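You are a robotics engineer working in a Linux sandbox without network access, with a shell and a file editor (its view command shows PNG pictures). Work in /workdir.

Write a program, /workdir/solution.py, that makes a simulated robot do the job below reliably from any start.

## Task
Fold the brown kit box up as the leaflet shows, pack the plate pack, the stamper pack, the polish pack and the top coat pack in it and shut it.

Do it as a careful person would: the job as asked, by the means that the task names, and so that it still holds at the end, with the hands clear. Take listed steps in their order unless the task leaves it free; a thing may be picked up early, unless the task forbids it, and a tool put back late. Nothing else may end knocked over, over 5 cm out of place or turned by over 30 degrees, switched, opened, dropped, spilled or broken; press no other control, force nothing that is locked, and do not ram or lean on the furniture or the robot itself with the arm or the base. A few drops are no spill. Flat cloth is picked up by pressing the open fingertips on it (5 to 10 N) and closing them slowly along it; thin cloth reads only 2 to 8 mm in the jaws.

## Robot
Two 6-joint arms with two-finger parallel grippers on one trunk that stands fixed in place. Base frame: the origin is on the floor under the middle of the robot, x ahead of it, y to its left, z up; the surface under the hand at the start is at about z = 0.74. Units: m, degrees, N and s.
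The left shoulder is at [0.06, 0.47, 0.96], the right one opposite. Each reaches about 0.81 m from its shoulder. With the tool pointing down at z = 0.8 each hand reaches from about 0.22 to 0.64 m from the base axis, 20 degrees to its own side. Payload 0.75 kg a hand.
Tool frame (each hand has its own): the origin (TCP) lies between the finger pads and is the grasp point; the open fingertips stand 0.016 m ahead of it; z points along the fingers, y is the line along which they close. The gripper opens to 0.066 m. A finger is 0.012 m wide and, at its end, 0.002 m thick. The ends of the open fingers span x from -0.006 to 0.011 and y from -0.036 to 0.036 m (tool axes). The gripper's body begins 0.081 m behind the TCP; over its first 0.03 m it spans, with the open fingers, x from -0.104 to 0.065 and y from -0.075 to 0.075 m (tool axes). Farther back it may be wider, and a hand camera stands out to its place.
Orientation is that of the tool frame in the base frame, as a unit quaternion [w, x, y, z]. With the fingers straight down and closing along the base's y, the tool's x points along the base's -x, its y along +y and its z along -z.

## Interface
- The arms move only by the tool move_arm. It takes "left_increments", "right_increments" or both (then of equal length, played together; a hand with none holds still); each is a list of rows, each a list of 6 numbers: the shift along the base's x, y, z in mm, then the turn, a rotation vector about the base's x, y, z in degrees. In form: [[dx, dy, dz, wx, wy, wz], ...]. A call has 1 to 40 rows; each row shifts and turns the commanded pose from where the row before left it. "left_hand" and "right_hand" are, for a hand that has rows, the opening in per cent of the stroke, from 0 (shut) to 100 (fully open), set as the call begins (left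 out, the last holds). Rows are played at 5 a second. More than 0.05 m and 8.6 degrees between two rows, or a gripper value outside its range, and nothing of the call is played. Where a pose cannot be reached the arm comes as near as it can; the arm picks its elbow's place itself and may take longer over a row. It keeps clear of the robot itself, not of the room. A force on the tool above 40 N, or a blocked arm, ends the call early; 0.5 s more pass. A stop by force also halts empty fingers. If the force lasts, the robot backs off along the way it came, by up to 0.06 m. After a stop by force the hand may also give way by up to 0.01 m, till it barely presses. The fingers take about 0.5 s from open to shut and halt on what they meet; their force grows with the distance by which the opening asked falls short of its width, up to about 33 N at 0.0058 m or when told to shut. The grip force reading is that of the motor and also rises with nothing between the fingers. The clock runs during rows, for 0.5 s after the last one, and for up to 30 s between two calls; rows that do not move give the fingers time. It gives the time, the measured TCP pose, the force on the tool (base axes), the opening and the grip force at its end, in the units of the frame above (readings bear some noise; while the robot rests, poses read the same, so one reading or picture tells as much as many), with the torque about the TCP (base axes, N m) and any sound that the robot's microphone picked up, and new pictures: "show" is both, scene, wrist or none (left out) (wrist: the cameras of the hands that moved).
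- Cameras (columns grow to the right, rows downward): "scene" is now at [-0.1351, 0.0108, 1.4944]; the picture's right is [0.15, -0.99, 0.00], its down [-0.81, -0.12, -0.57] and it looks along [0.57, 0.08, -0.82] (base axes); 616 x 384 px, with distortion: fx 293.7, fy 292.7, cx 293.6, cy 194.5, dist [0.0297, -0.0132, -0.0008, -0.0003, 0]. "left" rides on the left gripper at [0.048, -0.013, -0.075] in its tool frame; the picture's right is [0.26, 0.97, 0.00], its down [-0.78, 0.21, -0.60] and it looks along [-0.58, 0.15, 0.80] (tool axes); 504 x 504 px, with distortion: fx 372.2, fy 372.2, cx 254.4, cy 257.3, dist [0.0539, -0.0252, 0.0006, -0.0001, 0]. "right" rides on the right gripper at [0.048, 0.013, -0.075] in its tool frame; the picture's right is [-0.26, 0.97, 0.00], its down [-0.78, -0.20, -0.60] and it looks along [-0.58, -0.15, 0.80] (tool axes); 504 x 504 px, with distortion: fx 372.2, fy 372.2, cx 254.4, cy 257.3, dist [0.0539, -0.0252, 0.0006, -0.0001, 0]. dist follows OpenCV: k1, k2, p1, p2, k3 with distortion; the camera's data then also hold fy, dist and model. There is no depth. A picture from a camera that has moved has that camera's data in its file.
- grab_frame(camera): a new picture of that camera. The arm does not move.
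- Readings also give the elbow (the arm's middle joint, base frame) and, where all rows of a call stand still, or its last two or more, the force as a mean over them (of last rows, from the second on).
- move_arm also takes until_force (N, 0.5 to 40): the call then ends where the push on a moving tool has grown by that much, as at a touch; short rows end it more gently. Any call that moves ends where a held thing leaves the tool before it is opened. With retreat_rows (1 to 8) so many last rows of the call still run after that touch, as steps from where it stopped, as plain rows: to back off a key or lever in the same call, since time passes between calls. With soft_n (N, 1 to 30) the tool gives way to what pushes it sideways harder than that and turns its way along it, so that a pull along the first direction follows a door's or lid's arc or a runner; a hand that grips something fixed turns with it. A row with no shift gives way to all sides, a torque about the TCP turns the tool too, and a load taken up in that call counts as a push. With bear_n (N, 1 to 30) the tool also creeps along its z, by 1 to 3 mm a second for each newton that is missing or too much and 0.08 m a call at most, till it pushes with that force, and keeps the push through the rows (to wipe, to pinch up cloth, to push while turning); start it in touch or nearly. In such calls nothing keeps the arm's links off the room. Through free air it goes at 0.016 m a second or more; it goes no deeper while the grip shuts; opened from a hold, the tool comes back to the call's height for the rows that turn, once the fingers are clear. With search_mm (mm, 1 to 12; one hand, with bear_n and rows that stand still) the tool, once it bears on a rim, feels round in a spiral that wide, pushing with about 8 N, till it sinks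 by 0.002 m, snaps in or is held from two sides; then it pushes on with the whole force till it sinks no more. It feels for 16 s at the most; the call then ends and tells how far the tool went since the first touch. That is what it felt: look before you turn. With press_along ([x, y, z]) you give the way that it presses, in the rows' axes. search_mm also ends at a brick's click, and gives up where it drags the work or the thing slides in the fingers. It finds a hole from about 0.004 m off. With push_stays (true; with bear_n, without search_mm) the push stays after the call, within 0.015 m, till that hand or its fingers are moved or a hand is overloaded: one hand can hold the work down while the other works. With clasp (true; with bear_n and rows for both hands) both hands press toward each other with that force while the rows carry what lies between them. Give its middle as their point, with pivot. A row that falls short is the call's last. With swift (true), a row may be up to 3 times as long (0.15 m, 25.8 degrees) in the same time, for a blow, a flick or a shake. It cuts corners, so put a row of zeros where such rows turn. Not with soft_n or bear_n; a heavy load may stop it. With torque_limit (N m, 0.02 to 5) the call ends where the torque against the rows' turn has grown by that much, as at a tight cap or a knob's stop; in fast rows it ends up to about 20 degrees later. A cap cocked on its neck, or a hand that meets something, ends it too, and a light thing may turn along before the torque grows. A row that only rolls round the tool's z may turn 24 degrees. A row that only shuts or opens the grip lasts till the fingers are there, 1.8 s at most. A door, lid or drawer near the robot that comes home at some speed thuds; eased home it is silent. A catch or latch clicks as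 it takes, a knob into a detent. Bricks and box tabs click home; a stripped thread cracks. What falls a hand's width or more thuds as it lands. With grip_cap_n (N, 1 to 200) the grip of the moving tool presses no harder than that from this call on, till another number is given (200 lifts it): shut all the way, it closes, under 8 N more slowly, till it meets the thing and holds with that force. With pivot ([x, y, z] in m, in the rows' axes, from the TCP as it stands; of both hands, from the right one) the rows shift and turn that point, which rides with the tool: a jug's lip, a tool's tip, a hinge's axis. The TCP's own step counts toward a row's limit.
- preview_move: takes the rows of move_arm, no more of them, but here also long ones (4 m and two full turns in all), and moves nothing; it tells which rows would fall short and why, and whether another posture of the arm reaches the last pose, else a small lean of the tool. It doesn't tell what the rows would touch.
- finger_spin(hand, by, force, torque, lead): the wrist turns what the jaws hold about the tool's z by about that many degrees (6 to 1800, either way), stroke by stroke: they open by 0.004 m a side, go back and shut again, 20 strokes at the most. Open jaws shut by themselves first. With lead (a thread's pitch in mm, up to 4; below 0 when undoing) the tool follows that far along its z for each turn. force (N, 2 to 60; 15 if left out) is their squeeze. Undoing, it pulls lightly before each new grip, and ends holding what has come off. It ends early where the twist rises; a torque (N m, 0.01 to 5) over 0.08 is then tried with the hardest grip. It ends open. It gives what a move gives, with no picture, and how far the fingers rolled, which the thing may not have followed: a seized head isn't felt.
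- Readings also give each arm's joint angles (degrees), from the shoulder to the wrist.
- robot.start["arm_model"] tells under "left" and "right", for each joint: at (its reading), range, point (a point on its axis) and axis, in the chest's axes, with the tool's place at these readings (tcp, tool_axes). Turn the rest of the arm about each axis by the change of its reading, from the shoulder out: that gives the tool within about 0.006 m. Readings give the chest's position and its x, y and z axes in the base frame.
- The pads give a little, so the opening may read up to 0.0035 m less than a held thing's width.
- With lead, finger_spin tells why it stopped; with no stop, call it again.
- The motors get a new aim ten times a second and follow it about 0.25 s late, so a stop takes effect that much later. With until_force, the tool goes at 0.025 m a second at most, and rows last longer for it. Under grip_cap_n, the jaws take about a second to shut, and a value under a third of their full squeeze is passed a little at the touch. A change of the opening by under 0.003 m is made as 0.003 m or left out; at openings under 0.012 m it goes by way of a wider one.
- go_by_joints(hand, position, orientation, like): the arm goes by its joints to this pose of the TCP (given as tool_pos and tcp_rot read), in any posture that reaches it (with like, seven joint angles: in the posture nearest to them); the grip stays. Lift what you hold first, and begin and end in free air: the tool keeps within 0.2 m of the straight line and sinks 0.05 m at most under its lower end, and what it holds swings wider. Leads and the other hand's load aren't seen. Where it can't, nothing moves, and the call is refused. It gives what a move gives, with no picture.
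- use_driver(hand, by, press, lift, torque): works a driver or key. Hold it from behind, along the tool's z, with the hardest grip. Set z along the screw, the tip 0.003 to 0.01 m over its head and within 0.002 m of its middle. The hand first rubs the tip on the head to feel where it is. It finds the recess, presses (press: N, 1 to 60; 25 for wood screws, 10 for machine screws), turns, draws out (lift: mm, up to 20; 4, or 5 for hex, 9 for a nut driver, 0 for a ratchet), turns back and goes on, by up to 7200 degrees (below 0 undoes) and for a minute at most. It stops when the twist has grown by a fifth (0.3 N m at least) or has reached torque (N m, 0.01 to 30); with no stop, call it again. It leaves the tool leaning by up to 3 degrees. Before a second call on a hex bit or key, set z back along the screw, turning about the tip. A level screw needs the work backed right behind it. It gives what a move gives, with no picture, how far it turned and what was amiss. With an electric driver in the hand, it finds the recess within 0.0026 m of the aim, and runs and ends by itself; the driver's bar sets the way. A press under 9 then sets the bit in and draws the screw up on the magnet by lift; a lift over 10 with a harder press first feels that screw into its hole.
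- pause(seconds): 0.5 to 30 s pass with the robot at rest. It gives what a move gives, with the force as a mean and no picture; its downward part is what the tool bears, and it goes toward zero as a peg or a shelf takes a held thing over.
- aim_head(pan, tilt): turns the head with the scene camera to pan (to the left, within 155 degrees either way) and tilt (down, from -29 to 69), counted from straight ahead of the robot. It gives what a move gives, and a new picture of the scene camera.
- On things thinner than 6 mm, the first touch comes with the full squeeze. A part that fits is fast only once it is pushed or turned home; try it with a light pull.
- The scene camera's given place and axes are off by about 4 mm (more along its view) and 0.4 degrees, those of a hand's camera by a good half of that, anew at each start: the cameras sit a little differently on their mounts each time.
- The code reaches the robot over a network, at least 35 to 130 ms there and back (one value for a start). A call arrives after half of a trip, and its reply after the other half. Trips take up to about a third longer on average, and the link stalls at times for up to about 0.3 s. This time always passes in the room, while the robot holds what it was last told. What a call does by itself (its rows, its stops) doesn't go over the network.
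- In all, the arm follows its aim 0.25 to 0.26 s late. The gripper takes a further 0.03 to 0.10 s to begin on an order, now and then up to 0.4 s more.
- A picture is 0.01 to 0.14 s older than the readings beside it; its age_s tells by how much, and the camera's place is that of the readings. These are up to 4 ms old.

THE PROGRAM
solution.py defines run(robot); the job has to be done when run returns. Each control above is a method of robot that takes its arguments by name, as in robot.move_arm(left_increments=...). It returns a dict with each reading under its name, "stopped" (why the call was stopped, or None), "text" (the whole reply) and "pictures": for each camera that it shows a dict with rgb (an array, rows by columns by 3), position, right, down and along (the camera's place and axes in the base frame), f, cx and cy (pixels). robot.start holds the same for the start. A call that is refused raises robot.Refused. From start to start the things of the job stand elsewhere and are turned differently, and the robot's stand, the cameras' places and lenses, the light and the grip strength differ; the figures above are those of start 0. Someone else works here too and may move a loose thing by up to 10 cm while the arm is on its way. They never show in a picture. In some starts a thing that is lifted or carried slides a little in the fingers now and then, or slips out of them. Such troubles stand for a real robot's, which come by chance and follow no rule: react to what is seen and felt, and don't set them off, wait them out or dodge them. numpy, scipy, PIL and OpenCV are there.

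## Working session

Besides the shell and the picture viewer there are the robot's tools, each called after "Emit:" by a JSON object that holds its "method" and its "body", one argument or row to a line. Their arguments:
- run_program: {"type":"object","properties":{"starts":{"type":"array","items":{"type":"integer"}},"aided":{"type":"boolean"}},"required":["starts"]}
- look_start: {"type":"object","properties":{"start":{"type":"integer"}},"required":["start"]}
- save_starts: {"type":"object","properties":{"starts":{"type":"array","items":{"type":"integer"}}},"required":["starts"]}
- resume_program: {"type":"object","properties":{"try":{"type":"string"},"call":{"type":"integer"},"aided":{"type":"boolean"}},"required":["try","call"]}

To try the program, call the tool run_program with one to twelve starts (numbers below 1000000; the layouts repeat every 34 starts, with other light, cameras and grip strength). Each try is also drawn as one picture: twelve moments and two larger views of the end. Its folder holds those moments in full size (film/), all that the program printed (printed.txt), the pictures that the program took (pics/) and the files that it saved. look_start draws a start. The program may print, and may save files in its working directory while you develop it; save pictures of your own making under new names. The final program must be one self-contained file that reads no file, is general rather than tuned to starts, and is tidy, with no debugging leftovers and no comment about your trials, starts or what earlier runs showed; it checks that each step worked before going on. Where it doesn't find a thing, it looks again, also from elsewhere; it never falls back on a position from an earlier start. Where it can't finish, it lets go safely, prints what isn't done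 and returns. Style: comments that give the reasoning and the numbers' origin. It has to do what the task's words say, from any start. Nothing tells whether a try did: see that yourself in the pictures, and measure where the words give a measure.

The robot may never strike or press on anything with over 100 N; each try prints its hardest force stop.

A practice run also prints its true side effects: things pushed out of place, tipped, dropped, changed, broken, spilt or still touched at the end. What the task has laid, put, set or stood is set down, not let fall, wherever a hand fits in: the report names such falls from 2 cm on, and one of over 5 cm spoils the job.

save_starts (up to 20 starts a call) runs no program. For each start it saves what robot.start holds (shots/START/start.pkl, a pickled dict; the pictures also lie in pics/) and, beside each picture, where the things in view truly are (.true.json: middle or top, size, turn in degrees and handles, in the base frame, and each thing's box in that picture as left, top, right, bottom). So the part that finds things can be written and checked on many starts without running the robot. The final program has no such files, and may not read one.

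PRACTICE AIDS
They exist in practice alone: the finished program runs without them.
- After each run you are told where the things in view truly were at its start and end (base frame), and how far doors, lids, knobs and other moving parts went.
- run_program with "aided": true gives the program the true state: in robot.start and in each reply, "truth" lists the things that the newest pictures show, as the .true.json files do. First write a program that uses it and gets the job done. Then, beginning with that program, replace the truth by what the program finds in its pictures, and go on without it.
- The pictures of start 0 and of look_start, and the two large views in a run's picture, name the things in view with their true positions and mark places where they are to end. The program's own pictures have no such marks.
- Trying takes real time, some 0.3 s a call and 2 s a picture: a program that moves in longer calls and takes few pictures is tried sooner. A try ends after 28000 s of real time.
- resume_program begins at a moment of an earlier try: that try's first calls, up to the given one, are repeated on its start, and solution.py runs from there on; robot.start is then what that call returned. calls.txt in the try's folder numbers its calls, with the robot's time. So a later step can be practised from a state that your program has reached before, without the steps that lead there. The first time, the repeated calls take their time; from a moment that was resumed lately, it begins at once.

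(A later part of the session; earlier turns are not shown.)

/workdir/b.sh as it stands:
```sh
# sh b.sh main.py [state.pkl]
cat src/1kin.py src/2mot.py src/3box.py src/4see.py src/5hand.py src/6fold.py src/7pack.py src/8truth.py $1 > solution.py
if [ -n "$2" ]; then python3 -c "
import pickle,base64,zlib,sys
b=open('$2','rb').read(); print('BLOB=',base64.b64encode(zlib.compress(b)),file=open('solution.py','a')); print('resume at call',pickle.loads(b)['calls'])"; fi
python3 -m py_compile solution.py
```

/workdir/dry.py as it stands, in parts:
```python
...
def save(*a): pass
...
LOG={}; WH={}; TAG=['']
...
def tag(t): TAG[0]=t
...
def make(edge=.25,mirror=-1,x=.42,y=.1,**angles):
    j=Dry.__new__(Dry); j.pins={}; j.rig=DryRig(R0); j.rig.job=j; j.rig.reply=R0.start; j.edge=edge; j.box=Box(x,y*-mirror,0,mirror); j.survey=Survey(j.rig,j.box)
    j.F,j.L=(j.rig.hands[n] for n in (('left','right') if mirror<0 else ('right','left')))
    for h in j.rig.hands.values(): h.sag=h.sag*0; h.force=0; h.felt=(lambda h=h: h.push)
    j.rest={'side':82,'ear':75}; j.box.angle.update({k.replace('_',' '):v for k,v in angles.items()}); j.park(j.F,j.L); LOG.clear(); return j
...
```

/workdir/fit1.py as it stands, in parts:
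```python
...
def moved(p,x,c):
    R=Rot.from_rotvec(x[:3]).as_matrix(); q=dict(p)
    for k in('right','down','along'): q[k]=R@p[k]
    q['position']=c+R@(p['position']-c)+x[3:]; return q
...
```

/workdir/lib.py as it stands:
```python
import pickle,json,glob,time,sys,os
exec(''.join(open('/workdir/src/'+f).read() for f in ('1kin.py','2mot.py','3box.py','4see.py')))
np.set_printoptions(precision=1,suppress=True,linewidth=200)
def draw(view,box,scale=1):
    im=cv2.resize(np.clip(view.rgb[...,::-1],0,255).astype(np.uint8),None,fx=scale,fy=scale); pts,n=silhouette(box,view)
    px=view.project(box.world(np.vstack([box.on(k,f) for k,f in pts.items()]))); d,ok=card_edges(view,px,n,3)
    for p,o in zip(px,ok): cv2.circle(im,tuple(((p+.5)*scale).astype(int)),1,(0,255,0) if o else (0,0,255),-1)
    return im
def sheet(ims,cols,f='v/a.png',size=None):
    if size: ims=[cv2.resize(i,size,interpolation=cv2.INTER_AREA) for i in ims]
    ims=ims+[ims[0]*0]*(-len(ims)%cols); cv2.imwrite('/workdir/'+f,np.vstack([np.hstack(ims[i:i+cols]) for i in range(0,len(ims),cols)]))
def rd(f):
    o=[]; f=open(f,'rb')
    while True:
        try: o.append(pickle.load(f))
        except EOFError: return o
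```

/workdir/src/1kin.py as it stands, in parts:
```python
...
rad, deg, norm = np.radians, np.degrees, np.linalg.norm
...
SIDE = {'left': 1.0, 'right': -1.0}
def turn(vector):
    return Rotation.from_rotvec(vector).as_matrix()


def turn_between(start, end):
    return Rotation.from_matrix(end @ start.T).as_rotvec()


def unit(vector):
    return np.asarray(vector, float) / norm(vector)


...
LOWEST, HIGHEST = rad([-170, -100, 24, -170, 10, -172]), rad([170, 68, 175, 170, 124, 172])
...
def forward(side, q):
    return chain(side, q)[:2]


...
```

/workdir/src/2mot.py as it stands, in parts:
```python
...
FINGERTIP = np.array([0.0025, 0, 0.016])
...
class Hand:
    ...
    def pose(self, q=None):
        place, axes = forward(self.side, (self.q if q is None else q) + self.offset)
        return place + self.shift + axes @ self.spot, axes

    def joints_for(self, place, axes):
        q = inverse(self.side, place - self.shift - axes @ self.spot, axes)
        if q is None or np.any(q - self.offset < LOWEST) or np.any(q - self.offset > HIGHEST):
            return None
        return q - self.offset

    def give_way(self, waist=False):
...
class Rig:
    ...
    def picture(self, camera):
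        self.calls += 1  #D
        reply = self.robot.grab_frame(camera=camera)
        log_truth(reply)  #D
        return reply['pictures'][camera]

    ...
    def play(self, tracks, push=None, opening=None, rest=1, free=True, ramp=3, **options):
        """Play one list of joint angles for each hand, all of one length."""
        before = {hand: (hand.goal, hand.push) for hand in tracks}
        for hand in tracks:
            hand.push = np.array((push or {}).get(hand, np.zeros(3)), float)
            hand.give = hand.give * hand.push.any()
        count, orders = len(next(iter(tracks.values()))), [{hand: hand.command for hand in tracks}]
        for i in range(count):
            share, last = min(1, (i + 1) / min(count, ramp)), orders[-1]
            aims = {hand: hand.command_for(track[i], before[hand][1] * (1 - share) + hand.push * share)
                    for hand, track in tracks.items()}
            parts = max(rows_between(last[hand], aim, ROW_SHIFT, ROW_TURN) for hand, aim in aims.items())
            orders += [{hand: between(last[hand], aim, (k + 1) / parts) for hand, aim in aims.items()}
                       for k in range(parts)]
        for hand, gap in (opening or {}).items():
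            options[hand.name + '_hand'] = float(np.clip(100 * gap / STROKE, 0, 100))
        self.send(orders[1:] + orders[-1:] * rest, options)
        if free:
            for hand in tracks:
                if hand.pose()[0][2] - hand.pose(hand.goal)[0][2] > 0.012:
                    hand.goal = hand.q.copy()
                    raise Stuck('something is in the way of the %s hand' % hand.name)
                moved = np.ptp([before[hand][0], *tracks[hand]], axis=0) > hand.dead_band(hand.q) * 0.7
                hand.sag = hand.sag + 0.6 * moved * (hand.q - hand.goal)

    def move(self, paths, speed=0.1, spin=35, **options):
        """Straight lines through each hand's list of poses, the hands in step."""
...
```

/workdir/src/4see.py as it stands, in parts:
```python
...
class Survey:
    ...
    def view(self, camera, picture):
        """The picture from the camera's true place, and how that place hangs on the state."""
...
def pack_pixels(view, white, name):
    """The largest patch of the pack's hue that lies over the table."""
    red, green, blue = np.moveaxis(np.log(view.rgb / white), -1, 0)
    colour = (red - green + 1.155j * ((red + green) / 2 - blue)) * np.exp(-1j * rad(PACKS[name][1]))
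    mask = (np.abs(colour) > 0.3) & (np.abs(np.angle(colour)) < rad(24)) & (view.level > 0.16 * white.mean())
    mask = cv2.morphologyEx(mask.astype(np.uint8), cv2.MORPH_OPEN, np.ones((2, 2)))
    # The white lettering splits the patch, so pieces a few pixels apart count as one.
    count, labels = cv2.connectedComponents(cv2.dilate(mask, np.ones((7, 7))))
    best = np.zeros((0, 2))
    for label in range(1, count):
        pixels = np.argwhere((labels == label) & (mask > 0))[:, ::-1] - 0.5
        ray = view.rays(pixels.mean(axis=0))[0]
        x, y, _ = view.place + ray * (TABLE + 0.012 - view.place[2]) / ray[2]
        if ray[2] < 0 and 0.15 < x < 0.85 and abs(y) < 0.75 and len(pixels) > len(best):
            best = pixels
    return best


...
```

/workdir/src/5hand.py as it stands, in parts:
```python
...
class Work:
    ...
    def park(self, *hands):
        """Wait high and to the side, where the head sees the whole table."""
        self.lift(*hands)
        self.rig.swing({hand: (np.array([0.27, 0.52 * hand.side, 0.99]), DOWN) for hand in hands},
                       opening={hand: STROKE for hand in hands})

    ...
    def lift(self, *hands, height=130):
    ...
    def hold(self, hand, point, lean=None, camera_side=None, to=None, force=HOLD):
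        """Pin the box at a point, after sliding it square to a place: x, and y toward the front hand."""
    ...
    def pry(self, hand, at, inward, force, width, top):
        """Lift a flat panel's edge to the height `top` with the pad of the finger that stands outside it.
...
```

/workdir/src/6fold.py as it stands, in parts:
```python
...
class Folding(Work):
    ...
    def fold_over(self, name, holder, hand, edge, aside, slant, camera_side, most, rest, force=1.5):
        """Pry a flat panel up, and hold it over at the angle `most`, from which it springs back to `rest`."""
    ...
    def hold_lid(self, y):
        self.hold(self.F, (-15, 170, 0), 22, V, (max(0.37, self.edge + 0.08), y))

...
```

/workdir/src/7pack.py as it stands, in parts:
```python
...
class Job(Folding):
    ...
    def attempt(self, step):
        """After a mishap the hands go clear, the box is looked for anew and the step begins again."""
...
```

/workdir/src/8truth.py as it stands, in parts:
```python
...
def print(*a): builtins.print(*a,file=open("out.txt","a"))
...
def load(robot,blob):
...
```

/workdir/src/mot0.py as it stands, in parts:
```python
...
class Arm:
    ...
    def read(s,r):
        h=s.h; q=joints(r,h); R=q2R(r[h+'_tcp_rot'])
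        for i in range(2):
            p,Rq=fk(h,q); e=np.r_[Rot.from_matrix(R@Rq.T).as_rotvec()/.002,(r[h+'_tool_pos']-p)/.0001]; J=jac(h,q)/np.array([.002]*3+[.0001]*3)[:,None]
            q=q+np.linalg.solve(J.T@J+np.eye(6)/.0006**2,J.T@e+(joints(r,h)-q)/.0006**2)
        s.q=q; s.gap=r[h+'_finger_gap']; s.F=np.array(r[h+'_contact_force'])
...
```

```bash
cd /workdir && cat > t13.py <<'E'
import sys,re
a,b=sys.argv[1:3]
for d in sys.argv[3:]:
    L=open(d+'/out.txt').read().split('\n')
    c=lambda t:[int(l.split()[0]) for l in L if 'SAVE '+t in l]
    if not c(a): continue
    lo,hi=c(a)[0],(c(b) or [1e9])[0]; print(d[5:]); row=[]
    for l in open(d+'/pry.txt'):
        n=int(l.split()[0]); p=l.split()[2:]
        if lo<n<hi:
            if float(p[-1].split(',')[1])>9: print('   ',' | '.join(row),'=>',p[0]); row=[]
            else: row.append(f'{p[0]}..{p[len(p)//2]}..{p[-1]}({len(p)})')
E
python3 t13.py back_wall near_wing runs/072_start{36,42,45,48,50,58,63}; echo FAR; python3 t13.py near_wing far_wing runs/072_start{36,42,45,48,50,58}
```

```text
072_start36
    -2.0,0.1..-2.1,0.5..-2.1,2.7(10) | -2.0,0.5..-2.4,0.4..-2.2,1.1(4) => 21.3,37.1
072_start42
    -2.0,2.0..-1.7,2.1..-1.7,4.2(8) | -1.7,2.2..-1.8,1.9..-1.6,2.5(5) => 17.6,37.4
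072_start45
    -2.5,1.5..-2.5,2.5..-2.5,3.7(10) | -2.7,1.7..-2.4,1.7..-2.5,2.2(4) => 17.0,36.3
072_start48
    -2.4,1.8..-2.5,1.8..-2.5,3.7(9) | -2.6,1.8..-2.6,1.8..-2.6,3.1(3) => 15.4,36.7
072_start50
    -2.0,0.1..-1.4,1.1..-1.4,2.3(13) | -1.2,0.3..-1.1,-0.0..-1.5,0.9(9) => 28.8,40.9
072_start58
    -0.9,-0.1..-0.8,1.0..-0.5,4.1(8) | -0.5,0.3..-0.5,0.2..-0.5,1.3(3) => 20.4,36.7
072_start63
    17.9,2.7..17.9,2.7..17.9,2.7(1) | -1.3,0.6..-1.2,0.9..-1.2,2.4(8) | -0.7,0.5..-0.6,0.5..-0.9,1.0(3) => 17.0,33.6
FAR
072_start36
    0.1,2.1..1.2,2.7..1.7,4.5(8) | 1.6,2.1..2.3,2.3..2.0,2.9(4) => 24.5,32.2
    -0.9,2.6..0.5,2.8..0.7,4.5(8) | 0.3,2.3..2.7,2.3..3.1,3.1(5) => 24.9,33.3
    -1.2,2.4..-0.7,2.8..-0.5,4.9(8) | -0.3,2.5..-0.1,2.5..-0.1,2.5(2) => 20.4,29.3
072_start42
    -1.3,2.9..0.2,3.6..0.2,5.1(9) | 0.2,3.1..0.7,3.2..0.7,3.2(2) => 15.3,34.7
072_start45
    -1.9,2.8..-1.3,4.0..-0.9,5.0(8) | -1.0,2.6..-0.9,2.8..-0.9,2.9(4) => 19.4,32.3
    -1.3,2.5..0.1,2.5..0.5,5.0(9) | 1.2,2.8..1.3,2.9..1.3,2.9(2) => 23.8,29.0
    -1.3,2.5..-0.8,3.8..-1.0,4.7(4) | -0.5,2.8..0.0,2.7..0.1,3.4(4) => 15.4,34.0
072_start48
    0.3,3.0..2.0,3.5..2.3,5.1(9) | 2.3,3.3..2.6,3.3..2.6,3.3(2) => 24.9,31.5
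    -0.0,2.9..1.9,3.0..2.4,4.8(7) | 2.7,3.2..2.9,3.2..3.0,3.3(3) => 17.9,31.8
072_start50
    -0.0,1.0..0.6,1.9..0.7,2.4(6) | 0.1,0.9..0.4,1.0..0.5,1.1(4) => 15.0,31.8
072_start58
    -0.7,2.5..-0.5,3.4..-0.1,5.2(9) | 0.3,2.5..0.4,2.5..0.4,3.0(3) => 22.0,34.0
    -2.5,3.0..-1.9,3.7..-2.0,5.6(5) | -1.5,3.2..-1.3,3.3..-1.3,3.3(2) => 19.1,30.3
    -1.1,2.5..-0.9,3.0..-0.5,4.5(6) | -0.1,2.7..0.2,2.9..0.2,2.9(2) => 17.9,30.2
```

```bash
cd /workdir && cat dry.py t5.py; time python3 t5.py | tail -40
```

```text
"""Kinematic dry run: reach and clearances.  from dry import *; job=make(edge,mirror); ...; report()"""
import pickle,sys
from scipy.spatial import cKDTree
exec(''.join(open('/workdir/src/'+f).read() for f in ('1kin.py','2mot.py','3box.py','4see.py','5hand.py','6fold.py','7pack.py')))
np.set_printoptions(precision=3,suppress=True,linewidth=200)
def note(*a): pass
def save(*a): pass
TRUE={}
def peek(*a): pass
def note_pry(*a): pass
def note_pack(*a): pass
def dump(*a): pass
def log_reply(*a): pass
def true_angle(*a): return 0
def blk(x,y,z,s=12):
    g=np.stack(np.meshgrid(*[np.linspace(a,b,max(2,int((b-a)/s)+1)) for a,b in (x,y,z)]),-1).reshape(-1,3); return g
BODY=np.vstack([blk((-45,25),(-78,78),(-108,-75)),blk((-104,-45),(-40,40),(-140,-80)),blk((40,65),(-28,28),(-95,-60)),blk((-30,30),(-30,30),(-210,-108),20)])
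def fingers(g):
    o=[]
    for d in np.arange(0,92,5.):
        k=min(d,66)/66
        for s in(1,-1):
            for x in np.linspace(-2.5-32*k,7.5+17*k,4):
                for y in (g/2+.07*d,g/2+2+.42*min(d,70)): o.append((x,s*y,16-d))
    return np.array(o)
def cloud(h,q,g):
    p,R,pts,_=chain(h.side,q); f=fingers(g*1000)
    arm=np.vstack([np.linspace(pts[0],pts[2],12),np.linspace(pts[2],pts[3],12)])
    return p+f/1000@R.T, p+BODY/1000@R.T, arm
LOG={}; WH={}; TAG=['']
def low(k,v):
    d=LOG.setdefault(TAG[0],{})
    if v<d.get(k,1e9):
        f=sys._getframe(); w=[]
        while f:
            if f.f_code.co_filename=='<string>' and f.f_code.co_name not in('play','move','swing','settle','<listcomp>'): w.append(f.f_code.co_name)
            f=f.f_back
        WH[TAG[0],k]='/'.join(w[:2])
    d[k]=min(d.get(k,1e9),v)
def tag(t): TAG[0]=t
def check(job):
    c={h:cloud(h,h.q,h.gap) for h in job.rig.hands.values()}; a,b=c.values()
    A,B=np.vstack(a[:2]),np.vstack(b[:2]); tA,tB=cKDTree(A),cKDTree(B)
    low('hands',1000*min(tA.query(B)[0].min(),tA.query(b[2])[0].min()-.033,tB.query(a[2])[0].min()-.033,cKDTree(a[2]).query(b[2])[0].min()-.066))
    for h,(f,body,arm) in c.items():
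        n='F' if h is job.F else 'L'; P=np.vstack([f,body])
        low('table',1000*(min(body[:,2].min(),arm[:,2].min()-.033)-TABLE))
        d=np.maximum(P[:,0]-.15,P[:,2]-.89); low('deck',1000*d.min())
        s=(np.abs(P[:,1]-.1)<.35)&(P[:,2]<TABLE+.22)
        if s.any(): low('leaflet',1000*(job.edge+.42+.25*(P[s,2]-TABLE)-P[s,0]).min())
        low('J'+n,deg(min((h.q-LOWEST).min(),(HIGHEST-h.q).min())))
        Q=job.box.local(P)
        for name,ang in job.box.angle.items():
            m,sh=job.box.placing(name)
            if abs(m[2,2])>.99 and sh[2]<5 or name in job.moving: continue
            q=(Q-sh)@m; e=np.maximum((q[:,:2]@HULLS[name][:,:2].T+HULLS[name][:,2]).max(1),0); dd=np.hypot(e,q[:,2]).min()
            if dd<12: low(n+':'+name,dd)
class Dry(Job):
    moving=()
    def look(s,*a,**k): return True
    def find_box(s,*a,**k):
        if s.box.angle['back']>50: s.box.angle['lid']=90
    def slide(s,*a):
        m=s.moving; s.moving=list(PANELS); r=Job.slide(s,*a); s.moving=m; return r
    def pinch(s,h): h.gap=0; return True
    def feel_down(s,hand,pose,d): s.rig.move({hand:[pose]}); return True
    def expect_box(s): pass
    def lid_angle(s): return 90
    def pry(s,hand,at,inward,force,width,top): s.rig.move({hand:[at(-5,0,6),at(0,0,11),at(width-np.sqrt(width**2-top**2),top,20)]})
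    def land(s,hand,pose,height,*a,**k): s.rig.move({hand:[(np.r_[pose[0][:2],TABLE+height/1000],pose[1])]}); return height
    def measure(s,name,angles,*a,**k): s.box.angle[name]=s.box.angle[name] if 'ear' in name.split() else {"top":52,"back":80,"lid":20}.get(name,85); return s.box.angle[name]
class DryRig(Rig):
    def play(s,tracks,push=None,opening=None,**k):
        for h,g in (opening or {}).items(): h.gap=g if k.get("grip_cap_n")!=18 else .0055
        for i in range(len(next(iter(tracks.values())))):
            for h,t in tracks.items():
                if np.abs(t[i]-h.q).max()>rad(25): print('JUMP',TAG[0],h.name,deg(t[i]-h.q))
                h.q=h.goal=h.order=t[i]; h.push=np.array((push or {}).get(h,np.zeros(3)),float)
            check(s.job)
    clicks=property(lambda s:2,lambda s,v:0)
    def wait(s,t): pass
    def picture(s,c): return None
class R0: start=pickle.load(open('/workdir/shots/15/start.pkl','rb'))
def make(edge=.25,mirror=-1,x=.42,y=.1,**angles):
    j=Dry.__new__(Dry); j.pins={}; j.rig=DryRig(R0); j.rig.job=j; j.rig.reply=R0.start; j.edge=edge; j.box=Box(x,y*-mirror,0,mirror); j.survey=Survey(j.rig,j.box)
    j.F,j.L=(j.rig.hands[n] for n in (('left','right') if mirror<0 else ('right','left')))
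    for h in j.rig.hands.values(): h.sag=h.sag*0; h.force=0; h.felt=(lambda h=h: h.push)
    j.rest={'side':82,'ear':75}; j.box.angle.update({k.replace('_',' '):v for k,v in angles.items()}); j.park(j.F,j.L); LOG.clear(); return j
def report():
    lim={'hands':40,'table':20,'deck':25,'leaflet':40,'JF':4,'JL':4}
    print(' | '.join(t+': '+o for t,d in LOG.items() if (o:=' '.join(f'{k}={v:.0f}({WH[t,k]})' for k,v in d.items() if v<lim.get(k,99)))))
    LOG.clear()
from dry import *
for edge in (.19,.32):
  for mirror in (-1,):
    job=make(edge,mirror,.42,.05)
    try:
        for n in 'straighten far_side near_side front_ears front_wall back_ears back_wall near_wing far_wing flap'.split():
            tag(n); getattr(job,n)()
        tag('mid'); job.hold_floor((max(0.36, job.edge + 0.085), 0.0)); job.park(job.F,job.L)
        tag('sweep')
        job.spot_pack=lambda *a:None
        try: job.locate('plate')
        except Stuck as e: print(e) if 'sight' not in str(e) else 0
        tag('shut'); job.shut()
    except Stuck as e: print(TAG,e)
    report()
    held [   0.    -172.886    0.921]
near_side: hands=28(fold_over/near_side) F:far side=10(bear/hold) F:far front ear=7(bear/hold) | front_wall: F:near front ear=0(seat_tabs/front_wall) F:far front ear=1(seat_tabs/front_wall) | back_ears: hands=30(ears/back_ears) F:top=1(bear/hold) F:inner=1(press/pin) F:front=0(bear/hold) F:far front ear=8(press/pin) F:near front ear=8(press/pin) | back_wall: F:top=10(press/pin) F:inner=10(press/pin) | near_wing: hands=33(prying/fold_over) | mid: F:top=10(press/pin) F:inner=10(press/pin) | shut: table=15(raise_lid/shut) F:front=0(press/pin) F:top=1(bear/hold) F:inner=1(press/pin) F:far front ear=8(bear/hold) F:near front ear=8(press/pin)
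    held [  -0.    -172.886    0.921]
near_side: hands=28(fold_over/near_side) F:far side=10(bear/hold) F:far front ear=7(bear/hold) | front_ears: JL=2(bear/slide) | front_wall: F:near front ear=0(seat_tabs/front_wall) F:far front ear=1(seat_tabs/front_wall) | back_ears: hands=30(ears/back_ears) F:top=1(bear/hold) F:inner=1(press/pin) F:front=0(bear/hold) F:far front ear=8(press/pin) F:near front ear=8(press/pin) | back_wall: F:top=10(press/pin) F:inner=10(press/pin) | near_wing: hands=33(prying/fold_over) | mid: F:top=10(press/pin) F:inner=10(press/pin) | shut: table=15(raise_lid/shut) F:front=0(press/pin) F:top=1(bear/hold) F:inner=1(press/pin) F:far front ear=8(press/pin) F:near front ear=8(press/pin)
real	0m16.678s
user	0m16.675s
sys	0m0.100s
```

```bash
cd /workdir && awk '/SAVE near_wing/,/SAVE flap/' runs/072_start36/out.txt | cut -c1-150; python3 - <<'E'
from lib import *
d='runs/072_start36/'
J=rd(d+'joints.pkl'); calls=[int(l.split()[0]) for l in open(d+'trace.txt')]
st=[int(l.split()[0]) for l in open(d+'out.txt') if ' stuck' in l]
for s in st:
  for c,j in zip(calls,J):
    if s-5<=c<=s:
        n,q,order,goal,head,push,F,T,hang=j[0]; print(c,deg(q),deg(goal),forward(1,q)[0]*1000)
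E
```

```text
713 1008s SAVE near_wing nw=91/96? | 463 177 -0 / 452 172 -1
763 measured far wing fw=12/0 | 390 127 -4 / 379 128 -4
798 measured far wing fw=15/0 | 395 124 -6 / 385 127 -6
815 measured far wing  | 395 125 -6 / 386 127 -6
845 measured far wing fw=18/6 | 399 123 -7 / 390 125 -7
862 measured far wing fw=80/96 | 404 117 -10 / 396 122 -10
864 1219s SAVE far_wing fw=91/96
876 squaring  | 415 135 -5 / 404 134 -5
STUCK the left hand cannot reach [ 0.4 -0.   0.9]
878 stuck  | 415 135 -5 / 399 135 -5
STUCK the left hand cannot reach [ 0.4 -0.   0.9]
887 stuck  | 409 137 -6 / 399 135 -5
STUCK the left hand cannot reach [0.4 0.  0.9]
896 stuck 
944 measured flap flap=64/66 | 386 132 -3 / 377 129 -3
949 1325s SAVE flap flap=70/66
873 [ 58.3  48.3  76.7   9.5  34.9 158. ] [ 57.3  48.8  76.3   9.6  34.3 158.7] [348.1 -32.1 756.3]
874 [ 56.8  48.   77.3   2.6  34.  171.5] [ 57.4  48.6  76.8   3.7  33.1 172. ] [372.6 -16.7 756.4]
875 [ 56.7  48.   77.3   3.1  34.  171.6] [ 57.4  48.6  76.8   3.7  33.1 172. ] [372.5 -16.5 756.3]
877 [ 57.2  46.2  79.2   4.2  33.1 171.6] [ 57.4  45.9  79.7   3.8  33.  172. ] [365.  -18.4 765.4]
882 [ 57.2  43.4  82.    4.   32.9 171.7] [ 57.4  43.2  82.4   3.8  33.  171.9] [360.9 -11.4 777.3]
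883 [ 57.3  40.7  84.5   4.   32.9 171.7] [ 57.4  40.5  84.9   3.7  33.1 172. ] [356.6  -5.4 789.9]
884 [ 57.3  40.7  84.5   4.   33.  171.7] [ 57.4  40.5  84.9   3.7  33.1 172. ] [356.4  -5.4 790. ]
885 [ 57.3  40.6  84.6   4.   33.  171.7] [ 57.4  40.5  84.9   3.7  33.1 172. ] [356.2  -5.2 790.5]
891 [ 57.3  38.   87.    4.   33.2 171.8] [ 57.4  37.9  87.2   3.7  33.4 172. ] [352.    1.5 802.5]
892 [ 57.3  34.8  90.4   4.   33.1 171.8] [ 57.4  34.7  90.6   3.7  33.2 172. ] [345.   12.3 814. ]
893 [ 57.3  34.7  90.5   4.   33.1 171.8] [ 57.4  34.7  90.6   3.7  33.2 172. ] [344.9  12.7 814. ]
894 [ 57.3  34.7  90.5   4.   33.1 171.8] [ 57.4  34.7  90.6   3.7  33.2 172. ] [344.8  12.7 814.1]
```

```bash
cd /workdir && python3 - <<'E'
import pickle
st=pickle.load(open('shots/15/start.pkl','rb'))
print([j['range'] for j in st['arm_model']['left']['joints']] if 'joints' in st['arm_model']['left'] else st['arm_model']['left'])
E
cat > t14.py <<'E'
from dry import *
for (uh,vh,lean,cam,vp,sl,y,nw) in [(-15,170,22,V,270,25,.13,91),(-20,175,22,V,225,25,.13,91),(-20,175,22,V,215,30,.13,91),(-50,190,22,V,220,25,.13,0),(-50,200,24,V,225,25,.15,0),(-50,200,24,-V,225,25,.15,0),(-50,190,22,-V,220,25,.13,0)]:
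  print(uh,vh,lean,cam,vp,sl,y)
  for edge in (.19,.32):
    job=make(edge,-1,.42,.12,far_side=89,near_side=89,front=89,top=89,inner=89,far_front_ear=90,near_front_ear=90,far_back_ear=90,near_back_ear=90,near_wing=nw)
    try:
        tag('fw'); job.hold(job.F,(uh,vh,0),lean,cam,(max(0.37, edge + 0.08), y))
        job.fold_over('far wing', job.F, job.L, (130, vp), -V, sl, V, 165, 91)
    except Stuck as e: print(TAG,e)
    print('   ',{k:round(v) for k,v in LOG['fw'].items()}); LOG.clear()
E
python3 t14.py
```

```text
{'at': [51.7, 15.69, 0.0, 76.3, 0.01, 89.31, 51.46], 'range': [[-175.0, 175.0], [-104.0, 70.0], [0.0, 0.0], [2.0, 178.0], [-175.0, 175.0], [-105.0, 126.0], [-175.0, 175.0]], 'point': [[0.06, 0.47, -0.048], [0.06, 0.47, 0.0], [0.06, 0.47, 0.0], [0.1458, 0.3613, 0.2727], [0.2697, 0.2045, 0.2658], [0.3316, 0.126, 0.2623], [0.3301, 0.1279, 0.1576]], 'axis': [[0.0, 0.0, -1.0], [0.7848, 0.6197, 0.0], [0.0, 0.0, 0.0], [0.7848, 0.6197, 0.0], [-0.6193, 0.7844, 0.0347], [0.7848, 0.6197, -0.0002], [0.0143, -0.0178, 0.9997]], 'slides': [False, False, False, False, False, False, False], 'tcp': [0.3288, 0.1296, 0.0626], 'tool_axes': [[-0.9999, 0.0034, 0.0135], [0.0036, 0.9998, 0.0177], [-0.0135, 0.0178, -0.9998]]}
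-15 170 22 [0. 1. 0.] 270 25 0.13
    {'hands': 65, 'table': 43, 'deck': 112, 'JF': 10, 'JL': 17, 'leaflet': 69}
    {'hands': 65, 'table': 43, 'deck': 112, 'JF': 10, 'JL': 12, 'leaflet': 169}
-20 175 22 [0. 1. 0.] 225 25 0.13
    {'hands': 17, 'table': 43, 'deck': 112, 'JF': 10, 'JL': 13, 'leaflet': 69}
    {'hands': 17, 'table': 43, 'deck': 112, 'JF': 10, 'JL': 7, 'leaflet': 169}
-20 175 22 [0. 1. 0.] 215 30 0.13
    {'hands': 12, 'table': 35, 'deck': 112, 'JF': 10, 'JL': 14, 'leaflet': 68}
    {'hands': 12, 'table': 35, 'deck': 112, 'JF': 10, 'JL': 8, 'leaflet': 168}
-50 190 22 [0. 1. 0.] 220 25 0.13
    {'hands': 27, 'table': 43, 'deck': 92, 'JF': 11, 'JL': 13, 'leaflet': 69, 'F:near side': 3}
    {'hands': 27, 'table': 43, 'deck': 112, 'JF': 11, 'JL': 6, 'leaflet': 169, 'F:near side': 3}
-50 200 24 [0. 1. 0.] 225 25 0.15
    {'hands': 24, 'table': 43, 'deck': 92, 'JF': 10, 'JL': 11, 'leaflet': 69, 'F:near side': 3, 'F:near back ear': 6}
    {'hands': 24, 'table': 43, 'deck': 112, 'JF': 10, 'JL': 4, 'leaflet': 169, 'F:near side': 3, 'F:near back ear': 6}
-50 200 24 [-0. -1. -0.] 225 25 0.15
    {'hands': 13, 'table': 43, 'deck': 92, 'JF': 10, 'JL': 11, 'leaflet': 69}
    {'hands': 13, 'table': 43, 'deck': 112, 'JF': 10, 'JL': 4, 'leaflet': 169}
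-50 190 22 [-0. -1. -0.] 220 25 0.13
    {'hands': 15, 'table': 43, 'deck': 92, 'JF': 11, 'JL': 13, 'leaflet': 69, 'F:near back ear': 11}
    {'hands': 15, 'table': 43, 'deck': 112, 'JF': 11, 'JL': 6, 'leaflet': 169, 'F:near back ear': 11}
```

```bash
cd /workdir && cat > t15.py <<'E'
from lib import *
d=sys.argv[1]+'/'; step=sys.argv[2]; hold=int(sys.argv[3])
J=dict(zip([int(l.split()[0]) for l in open(d+'trace.txt')],rd(d+'joints.pkl')))
lo=[int(l.split()[0]) for l in open(d+'out.txt') if 'SAVE '+step in l][0]
P=[int(l.split()[0]) for l in open(d+'pry.txt') if int(l.split()[0])>lo][:3]
ref=None
for c in range(P[0]-14,P[2]+1):
    if c not in J: continue
    n,q,order,goal,head,push,F,T,hang=J[c][hold]; p,R=forward(SIDE[n],q); p=p+R@FINGERTIP
    ref=ref or (p,R); o=J[c][1-hold]; po,Ro=forward(SIDE[o[0]],o[1])
    print(c,'hold',(p-ref[0])*1000,deg(turn_between(ref[1],R)),push,np.array(F),'| pry',(po+Ro@FINGERTIP)*1000,o[5][0].round(1))
E
python3 t15.py runs/072_start48 back_wall 1; echo; python3 t15.py runs/072_start48 near_wing 0
```

```text
659 hold [0. 0. 0.] [0. 0. 0.] [ -0.   -0.  -22.9] [ 2.7  2.3 25.1] | pry [347.1 -35.3 793.4] 0.0
660 hold [-0.1 -0.1  0. ] [ 0. -0. -0.] [ -0.   -0.  -22.9] [ 1.6  1.8 25.3] | pry [347.  -36.1 795.8] 0.0
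662 hold [-0.6  0.3  0. ] [0.  0.1 0.1] [ -2.   -0.  -22.9] [ 2.6  1.4 24.9] | pry [346.9 -36.  795.5] 0.0
663 hold [-0.8  0.2  0. ] [0.  0.1 0.2] [ -2.   -0.  -22.9] [ 3.5  0.4 24.6] | pry [346.3 -41.8 750.3] 0.0
664 hold [-0.8  0.3 -0.1] [0.  0.1 0.2] [ -2.   -0.  -22.9] [ 2.5  1.2 25.1] | pry [346.4 -40.8 745.5] 0.0
665 hold [-0.8  0.3 -0.1] [0.1 0.2 0.1] [ -2.   -0.  -22.9] [ 3.7  0.2 25. ] | pry [350.2 -41.9 745.8] 2.3
666 hold [-0.8  0.3 -0.1] [0.1 0.2 0.1] [ -2.   -0.  -22.9] [ 3.2  1.1 24.1] | pry [350.2 -42.  745.7] 2.3
667 hold [-0.7  0.3 -0. ] [0.1 0.2 0.1] [ -2.   -0.  -22.9] [ 3.1  1.6 24.4] | pry [350.2 -42.  746.1] 2.3
668 hold [-0.7  0.3 -0. ] [0.1 0.2 0.1] [ -2.   -0.  -22.9] [ 4.5  0.9 25.9] | pry [350.1 -40.9 746.1] 2.3
669 hold [-0.7  0.3 -0. ] [0.1 0.2 0.1] [ -2.   -0.  -22.9] [ 3.6  1.7 24.6] | pry [350.1 -41.1 746.5] 2.3
670 hold [-0.7  0.3 -0. ] [0.1 0.2 0.1] [ -2.   -0.  -22.9] [ 3.   0.5 24.3] | pry [350.2 -39.4 746.5] 2.3
671 hold [-0.7  0.3 -0.1] [0.1 0.2 0.1] [ -2.   -0.  -22.9] [ 2.8  1.1 25. ] | pry [350.3 -39.5 747. ] 2.3
672 hold [-0.7  0.3 -0.1] [0.1 0.2 0.1] [ -2.   -0.  -22.9] [ 4.4  2.2 24.7] | pry [350.1 -39.5 748.1] 2.3
673 hold [-0.7  0.3 -0.1] [0.1 0.2 0.2] [ -2.   -0.  -22.9] [ 3.6  0.9 25.6] | pry [350.2 -39.5 748.6] 2.3
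674 hold [-0.7  0.3 -0. ] [0.1 0.2 0.2] [ -2.   -0.  -22.9] [ 3.7  1.7 25.2] | pry [353.2 -36.4 752.2] -0.5
675 hold [-0.7  0.3 -0. ] [0.1 0.2 0.2] [ -2.   -0.  -22.9] [ 3.6  1.4 25. ] | pry [344.8 -38.5 752.1] 0.0
676 hold [-0.7  0.2 -0.1] [0.1 0.2 0.2] [ -2.   -0.  -22.9] [ 3.5  1.7 25.2] | pry [344.7 -38.4 749.1] 0.0
677 hold [-0.7  0.2 -0.1] [0.1 0.2 0.2] [ -2.   -0.  -22.9] [ 3.9  1.8 25.5] | pry [349.4 -40.2 749.3] 2.3
678 hold [-0.7  0.2 -0.1] [0.1 0.2 0.2] [ -2.   -0.  -22.9] [ 4.2  1.9 24.1] | pry [349.4 -40.2 749.3] 2.3
679 hold [-0.7  0.3 -0.1] [0.1 0.2 0.1] [ -2.   -0.  -22.9] [ 3.7  1.4 25.2] | pry [349.4 -40.5 750.8] 2.3
680 hold [-0.7  0.2 -0.1] [0.1 0.2 0.1] [ -2.   -0.  -22.9] [ 3.7  2.7 26.4] | pry [365.1 -41.3 791.7] 2.3

713 hold [0. 0. 0.] [0. 0. 0.] [ -0.  -0. -23.] [-0.1 -6.5 16.7] | pry [ 482.4 -136.9  792.5] 0.0
714 hold [0. 0. 0.] [0. 0. 0.] [ -0.  -0. -23.] [ 0.1 -5.9 16.9] | pry [ 481.6 -135.4  793.2] 0.0
716 hold [0.2 0.2 0.2] [ 0.1 -0.3 -0.3] [  2.  -0. -23.] [ -0.9 -11.7  17.6] | pry [ 481.4 -135.3  792.8] 0.0
717 hold [0.3 0.3 0.2] [ 0.2 -0.4 -0.3] [  2.  -0. -23.] [ -1.7 -10.1  18.2] | pry [ 482.6 -136.7  749.1] 0.0
718 hold [0.4 0.5 0.2] [ 0.2 -0.5 -0.4] [  2.  -0. -23.] [-0.6 -9.7 17.2] | pry [ 482.3 -137.3  745.6] 0.0
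719 hold [0.3 0.7 0.3] [ 0.3 -0.4 -0.4] [  2.  -0. -23.] [-2.3 -9.2 18.1] | pry [ 475.1 -134.9  745.8] -2.3
720 hold [0.2 0.8 0.2] [ 0.3 -0.4 -0.4] [  2.  -0. -23.] [-1.1 -9.6 18.4] | pry [ 474.3 -135.   746. ] -2.3
721 hold [0.3 0.8 0.2] [ 0.3 -0.4 -0.4] [  2.  -0. -23.] [-2.2 -9.2 17.8] | pry [ 474.2 -135.2  746.1] -2.3
722 hold [0.2 0.8 0.2] [ 0.3 -0.4 -0.5] [  2.  -0. -23.] [-2.5 -9.1 19.1] | pry [ 474.  -135.4  746.1] -2.3
723 hold [0.2 1.  0.3] [ 0.3 -0.5 -0.5] [  2.  -0. -23.] [-2.9 -9.2 18. ] | pry [ 473.4 -136.1  746.4] -2.3
724 hold [0.2 1.  0.3] [ 0.3 -0.5 -0.5] [  2.  -0. -23.] [-2.1 -9.4 17.6] | pry [ 473.5 -136.2  746.5] -2.3
725 hold [0.2 1.  0.3] [ 0.3 -0.5 -0.5] [  2.  -0. -23.] [-2.  -8.8 19.3] | pry [ 473.2 -136.   747.5] -2.3
726 hold [0.2 1.  0.3] [ 0.3 -0.5 -0.5] [  2.  -0. -23.] [-1.5 -9.2 18.9] | pry [ 473.2 -136.1  747.7] -2.3
727 hold [0.2 1.  0.3] [ 0.3 -0.5 -0.5] [  2.  -0. -23.] [-1.7 -8.7 19.2] | pry [ 473.1 -136.3  748.1] -2.3
728 hold [0.3 1.1 0.3] [ 0.3 -0.5 -0.5] [  2.  -0. -23.] [-1.4 -9.5 18.5] | pry [ 473.8 -136.3  749.8] 0.5
729 hold [0.2 1.1 0.3] [ 0.3 -0.5 -0.5] [  2.  -0. -23.] [-2.1 -8.4 19.5] | pry [ 481.7 -134.6  751.5] 0.0
730 hold [0.3 1.2 0.3] [ 0.3 -0.5 -0.5] [  2.  -0. -23.] [-2.8 -8.7 19.4] | pry [ 481.4 -134.4  748.4] 0.0
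731 hold [0.2 1.3 0.3] [ 0.4 -0.5 -0.5] [  2.  -0. -23.] [-3.  -7.7 19.2] | pry [ 473.6 -135.3  748.9] -2.3
732 hold [0.2 1.3 0.3] [ 0.4 -0.5 -0.5] [  2.  -0. -23.] [-1.9 -8.3 18.9] | pry [ 473.2 -135.5  749. ] -2.3
733 hold [0.1 1.8 0.3] [ 0.5 -0.5 -0.6] [  2.  -0. -23.] [-2.6 -8.7 19.6] | pry [ 453.  -131.   783.3] -2.3
```

```bash
cd /workdir && cat > t16.py <<'E'
from lib import *
for d in sys.argv[1:]:
    d+='/'
    J=dict(zip([int(l.split()[0]) for l in open(d+'trace.txt')],rd(d+'joints.pkl')))
    S=[(int(l.split()[0]),l.split()[3]) for l in open(d+'out.txt') if 'SAVE ' in l]
    P=[int(l.split()[0]) for l in open(d+'pry.txt')]; o=[]; seen=set()
    for c in P:
        step=next((n for k,n in S if k>=c),'?')
        if step in seen: continue
        seen.add(step)
        n,q,order,goal,head,push,F,T,hang=min(J[c],key=lambda h:h[5][2])
        R=forward(SIDE[n],q)[1]; G=forward(SIDE[n],goal)[1]
        o.append(f'{step[0]}{step[step.find("_")+1]} {deg(np.arcsin(R[2,1])-np.arcsin(G[2,1])):.1f} J5={deg(q[4]):.0f} F{F[2]:.0f}')
    print(d[5:],' | '.join(o))
E
python3 t16.py runs/069_start{14,24,27,31,33,8} runs/072_start{36,42,45,48,50,58,63}
```

```text
069_start14/ fs -1.1 J5=23 F22 | ns 2.1 J5=40 F20 | fw 3.3 J5=37 F29 | bw -2.1 J5=50 F24 | nw 1.2 J5=42 F23 | fw -2.2 J5=42 F24
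069_start24/ fs -0.5 J5=27 F24 | ns 2.4 J5=42 F28 | fw 3.4 J5=38 F29 | bw -2.1 J5=55 F24 | nw 1.7 J5=39 F24 | fw -2.0 J5=42 F18
069_start27/ fs 0.1 J5=25 F21 | ns -2.5 J5=34 F18 | fw -3.0 J5=39 F28 | bw 1.4 J5=47 F24 | nw -1.4 J5=40 F24 | fw 1.7 J5=37 F18
069_start31/ fs -0.2 J5=26 F22 | ns 2.0 J5=37 F20 | fw 3.0 J5=36 F27 | bw -1.7 J5=47 F24 | nw 1.4 J5=38 F24 | fw -2.0 J5=39 F25
069_start33/ fs 0.2 J5=24 F23 | ns 2.8 J5=40 F20 | fw 0.3 J5=19 F18 | bw -1.8 J5=52 F22 | nw 1.4 J5=36 F26 | fw -2.0 J5=43 F24
069_start8/ fs 0.0 J5=23 F20 | ns 0.9 J5=45 F25 | fw 2.4 J5=34 F25 | bw -1.6 J5=54 F25 | nw 1.3 J5=35 F23 | fw -1.9 J5=44 F19
072_start36/ fs -0.9 J5=23 F22 | ns 2.0 J5=39 F19 | fw 2.8 J5=39 F24 | bw -1.9 J5=53 F24 | nw 1.8 J5=43 F23 | fw -1.7 J5=42 F19
072_start42/ fs -0.2 J5=24 F23 | ns 2.2 J5=42 F20 | fw 3.1 J5=35 F30 | bw -1.7 J5=52 F25 | nw 1.5 J5=35 F24 | fw -1.9 J5=44 F27
072_start45/ fs -0.9 J5=26 F22 | ns 3.3 J5=41 F21 | fw 3.1 J5=40 F22 | bw -1.7 J5=50 F23 | nw 2.0 J5=44 F29 | fw -2.0 J5=41 F18
072_start48/ fs -1.1 J5=25 F22 | ns 2.5 J5=41 F23 | fw 2.8 J5=38 F25 | bw -1.6 J5=52 F24 | nw 1.9 J5=43 F26 | fw -1.8 J5=42 F19
072_start50/ fs -0.5 J5=25 F22 | ns 1.9 J5=43 F20 | fw 3.2 J5=37 F28 | bw -1.8 J5=55 F21 | nw 1.8 J5=38 F28 | fw -2.1 J5=46 F25
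072_start58/ fs -0.3 J5=28 F19 | ns 1.3 J5=43 F24 | fw 3.5 J5=39 F30 | bw -1.6 J5=52 F26 | nw 2.0 J5=38 F20 | fw -1.6 J5=42 F19
072_start63/ fs 1.0 J5=24 F24 | ns -2.7 J5=44 F20 | fw -2.9 J5=34 F27 | bw 2.0 J5=51 F23 | nw -1.8 J5=42 F25 | fw 1.7 J5=43 F18
```

```bash
cd /workdir && cat > t17.py <<'E'
from lib import *
d=sys.argv[1]+'/'
J=dict(zip([int(l.split()[0]) for l in open(d+'trace.txt')],rd(d+'joints.pkl')))
for c in range(int(sys.argv[2]),int(sys.argv[3])+1):
    if c not in J: continue
    n,q,order,goal,head,push,F,T,hang=J[c][int(sys.argv[4])]; s=SIDE[n]
    p,R=forward(s,q); g,G=forward(s,goal)
    print(c,deg(q).round().astype(int),'dq',deg(q-goal),'dord',deg(q-order-hang),'dp',(p+R@FINGERTIP-g-G@FINGERTIP)*1000,'dR',deg(turn_between(G,R)),push[2].round(),np.array(F).round().astype(int),np.array(T).round(2).tolist())
E
python3 t17.py runs/072_start48 699 712 0
```

```text
699 [ 46  46  66  17  54 126] dq [ 0.3  0.4 -0.5 -0.   0.3 -0. ] dord [ 0.4 -1.  -0.1 -0.2 -0.3 -0. ] dp [-1.6 -2.6 -1.5] dR [ 0.1  0.1 -0.4] 0.0 [ 1 -1  4] [0.09, 0.11, 0.01]
701 [ 46  51  68  19  47 123] dq [ 0.2  0.1 -0.1  0.3 -0.1 -0.2] dord [ 0.4 -1.1  0.3  0.1 -0.5 -0.3] dp [-1.6 -2.7  0.3] dR [-0.3 -0.  -0.3] 0.0 [ 1 -3  4] [0.14, 0.12, 0.04]
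702 [ 46  51  68  19  47 123] dq [ 0.2 -0.1  0.1 -0.1  0.2 -0.1] dord [ 0.4 -1.2  0.7 -0.1 -0.3 -0.3] dp [-2.2 -0.9  0.7] dR [ 0.1 -0.  -0.4] 0.0 [-5  4  4] [0.06, 0.06, -0.07]
703 [ 46  51  68  19  47 123] dq [ 0.2 -0.   0.4 -0.  -0.1  0.1] dord [ 0.3 -1.2  1.  -0.1 -0.4 -0.2] dp [-2.8  0.4 -2. ] dR [ 0.2  0.2 -0.1] 0.0 [-8  6  4] [0.14, 0.04, -0.13]
705 [ 46  53  67  20  46 122] dq [ 0.2 -0.  -0.6 -0.1  0.5  0.1] dord [ 0.3 -1.2  0.9 -0.2  0.1 -0. ] dp [-0.2 -2.7  3. ] dR [-0.1 -0.1 -0.3] 0.0 [-11  10   7] [0.14, 0.04, 0.1]
706 [ 46  53  67  19  46 123] dq [ 0.5  0.  -0.6 -1.2  0.   0.2] dord [ 0.7 -2.7 -0.1  2.  -1.2 -0. ] dp [ 0.2 -3.4  2.1] dR [ 0.3 -1.1 -0.9] -12.0 [ 0 -3 13] [-0.31, 0.58, 0.38]
707 [ 56  50  72  17  42 132] dq [ 0.6 -0.2 -0.2 -0.5  1.2 -0.4] dord [-1.9 -1.3 -0.8 -0.4 -0.6 -0.6] dp [-6.2 -1.   2. ] dR [ 0.7  0.  -1.6] -12.0 [ 8 -2  7] [0.03, -0.08, -0.12]
708 [ 56  50  72  16  41 132] dq [ 0.8 -0.4  0.  -1.5  0.8  0.3] dord [ 1.  -1.5 -0.5  1.  -0.6  0.2] dp [-6.3 -0.9  2.1] dR [ 1.  -0.6 -1.5] -12.0 [ 3 -7  7] [-0.07, 0.54, 0.06]
710 [ 56  50  72  16  41 132] dq [ 0.9 -0.4  0.1 -1.6  0.7  0.4] dord [ 1.  -1.5 -0.5  0.9 -0.7  0.3] dp [-6.2 -0.9  2. ] dR [ 1.  -0.7 -1.5] -12.0 [ 3 -8  7] [-0.04, 0.57, 0.1]
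711 [ 56  50  72  15  42 132] dq [ 1.  -0.5  0.1 -2.6  0.9  0.4] dord [ 1.2 -3.  -1.4  2.4 -1.5  0.2] dp [-6.1  0.1  2.4] dR [ 1.5 -1.4 -2.3] -23.0 [-1 -6 16] [-0.37, 0.73, 0.35]
712 [ 56  50  72  15  42 132] dq [ 1.1 -0.5  0.1 -2.8  1.   0.4] dord [ 1.2 -3.  -1.4  2.2 -1.4  0.3] dp [-6.1  0.3  2.5] dR [ 1.7 -1.4 -2.4] -23.0 [ 0 -7 17] [-0.34, 0.71, 0.38]
```

```bash
cd /workdir && python3 - <<'E'
import re
def sub(f,a,b,n=1):
    s=open(f).read(); assert s.count(a)>=1,(f,a); open(f,'w').write(s.replace(a,b) if n==0 else s.replace(a,b,n))
sub('src/4see.py','''    mask = (np.abs(colour) > 0.3) & (np.abs(np.angle(colour)) < rad(24)) & (view.level > 0.16 * white.mean())
''','''    strength = np.abs(colour) * (np.abs(np.angle(colour)) < rad(24)) * (view.level > 0.16 * white.mean())
    # Glare pales the print, so the limit follows the strongest colour nearby.
    mask = strength > np.clip(0.5 * cv2.dilate(strength.astype(np.float32), np.ones((7, 7))), 0.12, 0.3)
''')
sub('src/4see.py','''    count, labels = cv2.connectedComponents(cv2.dilate(mask, np.ones((7, 7))))
    best = np.zeros((0, 2))
    for label in range(1, count):
''','''    labels = cv2.connectedComponents(cv2.dilate(mask, np.ones((7, 7))))[1]
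    best = np.zeros((0, 2))
    for label in np.flatnonzero(np.bincount(labels[(mask > 0) & (strength > 0.3)]) > 12):
''')
sub('src/2mot.py','''                hand.sag = hand.sag + 0.6''','''                # In a stretched arm the misses of shoulder and elbow nearly cancel, so they are only learnt together.
                moved[1:3] |= moved[1:3].any() and hand.q[2] < rad(70)
                hand.sag = hand.sag + 0.6''')
sub('src/2mot.py','''        if q is None or np.any(q - self.offset < LOWEST) or np.any(q - self.offset > HIGHEST):
            return None
        return q - self.offset
''','''        if q is None:
            return None
        # Near the end of its range the wrist's roll may fall some degrees short, which does no harm.
        allowed = np.clip(q - self.offset, LOWEST, HIGHEST)
        return allowed if np.all(np.abs(allowed + self.offset - q) < rad([0.1] * 5 + [8])) else None
''')
E
cat > sub.py <<'E'
def sub(f,a,b,n=1):
    f='/workdir/src/'+f; s=open(f).read(); assert s.count(a)>=1,(f,a); assert n==0 or s.count(a)==1,('many',f,a); open(f,'w').write(s.replace(a,b))
E
cat > src/9f.py <<'E'
def sweep(job, hand, tag):
    place, axes = hand.pose(hand.goal); push = hand.push.copy(); o = []
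    line = unit(np.cross(axes[:, 1], Z))
    for r in (0, -1.5, -3, -4.5, -3, -2, -1, 0, 1, 2, 3, 4.5, 3, 1.5, 0):
        job.rig.move({hand: [(place, turn(line * rad(r)) @ axes)]}, free=False, push={hand: push}, rest=2)
        o.append(f'{r}:{deg(turn_between(axes, hand.pose()[1]) @ line):.1f}/{np.array(job.rig.reply[hand.name + "_wrist_torque"]) @ line:.2f}')
    job.rig.picture(hand.name)
    print(tag, ' '.join(o))
def run(robot):
    job = Job(robot)
    for step in (job.find_blank, job.clear_table, job.straighten): job.attempt(step)
    save(job, 'straighten')
    job.hold_lid(0.13); sweep(job, job.F, 'lid'); job.lift(job.F); job.park(job.F)
    job.hold(job.F, (-15, 170, 0)); sweep(job, job.F, 'reaching'); job.park(job.F)
    job.hold(job.L, (0, 305, 0), 20, -V, (max(0.43, job.edge + 0.16), 0.18)); sweep(job, job.L, 'nw'); job.park(job.L)
E
sh b.sh src/9f.py
```

```text
(no output)
```

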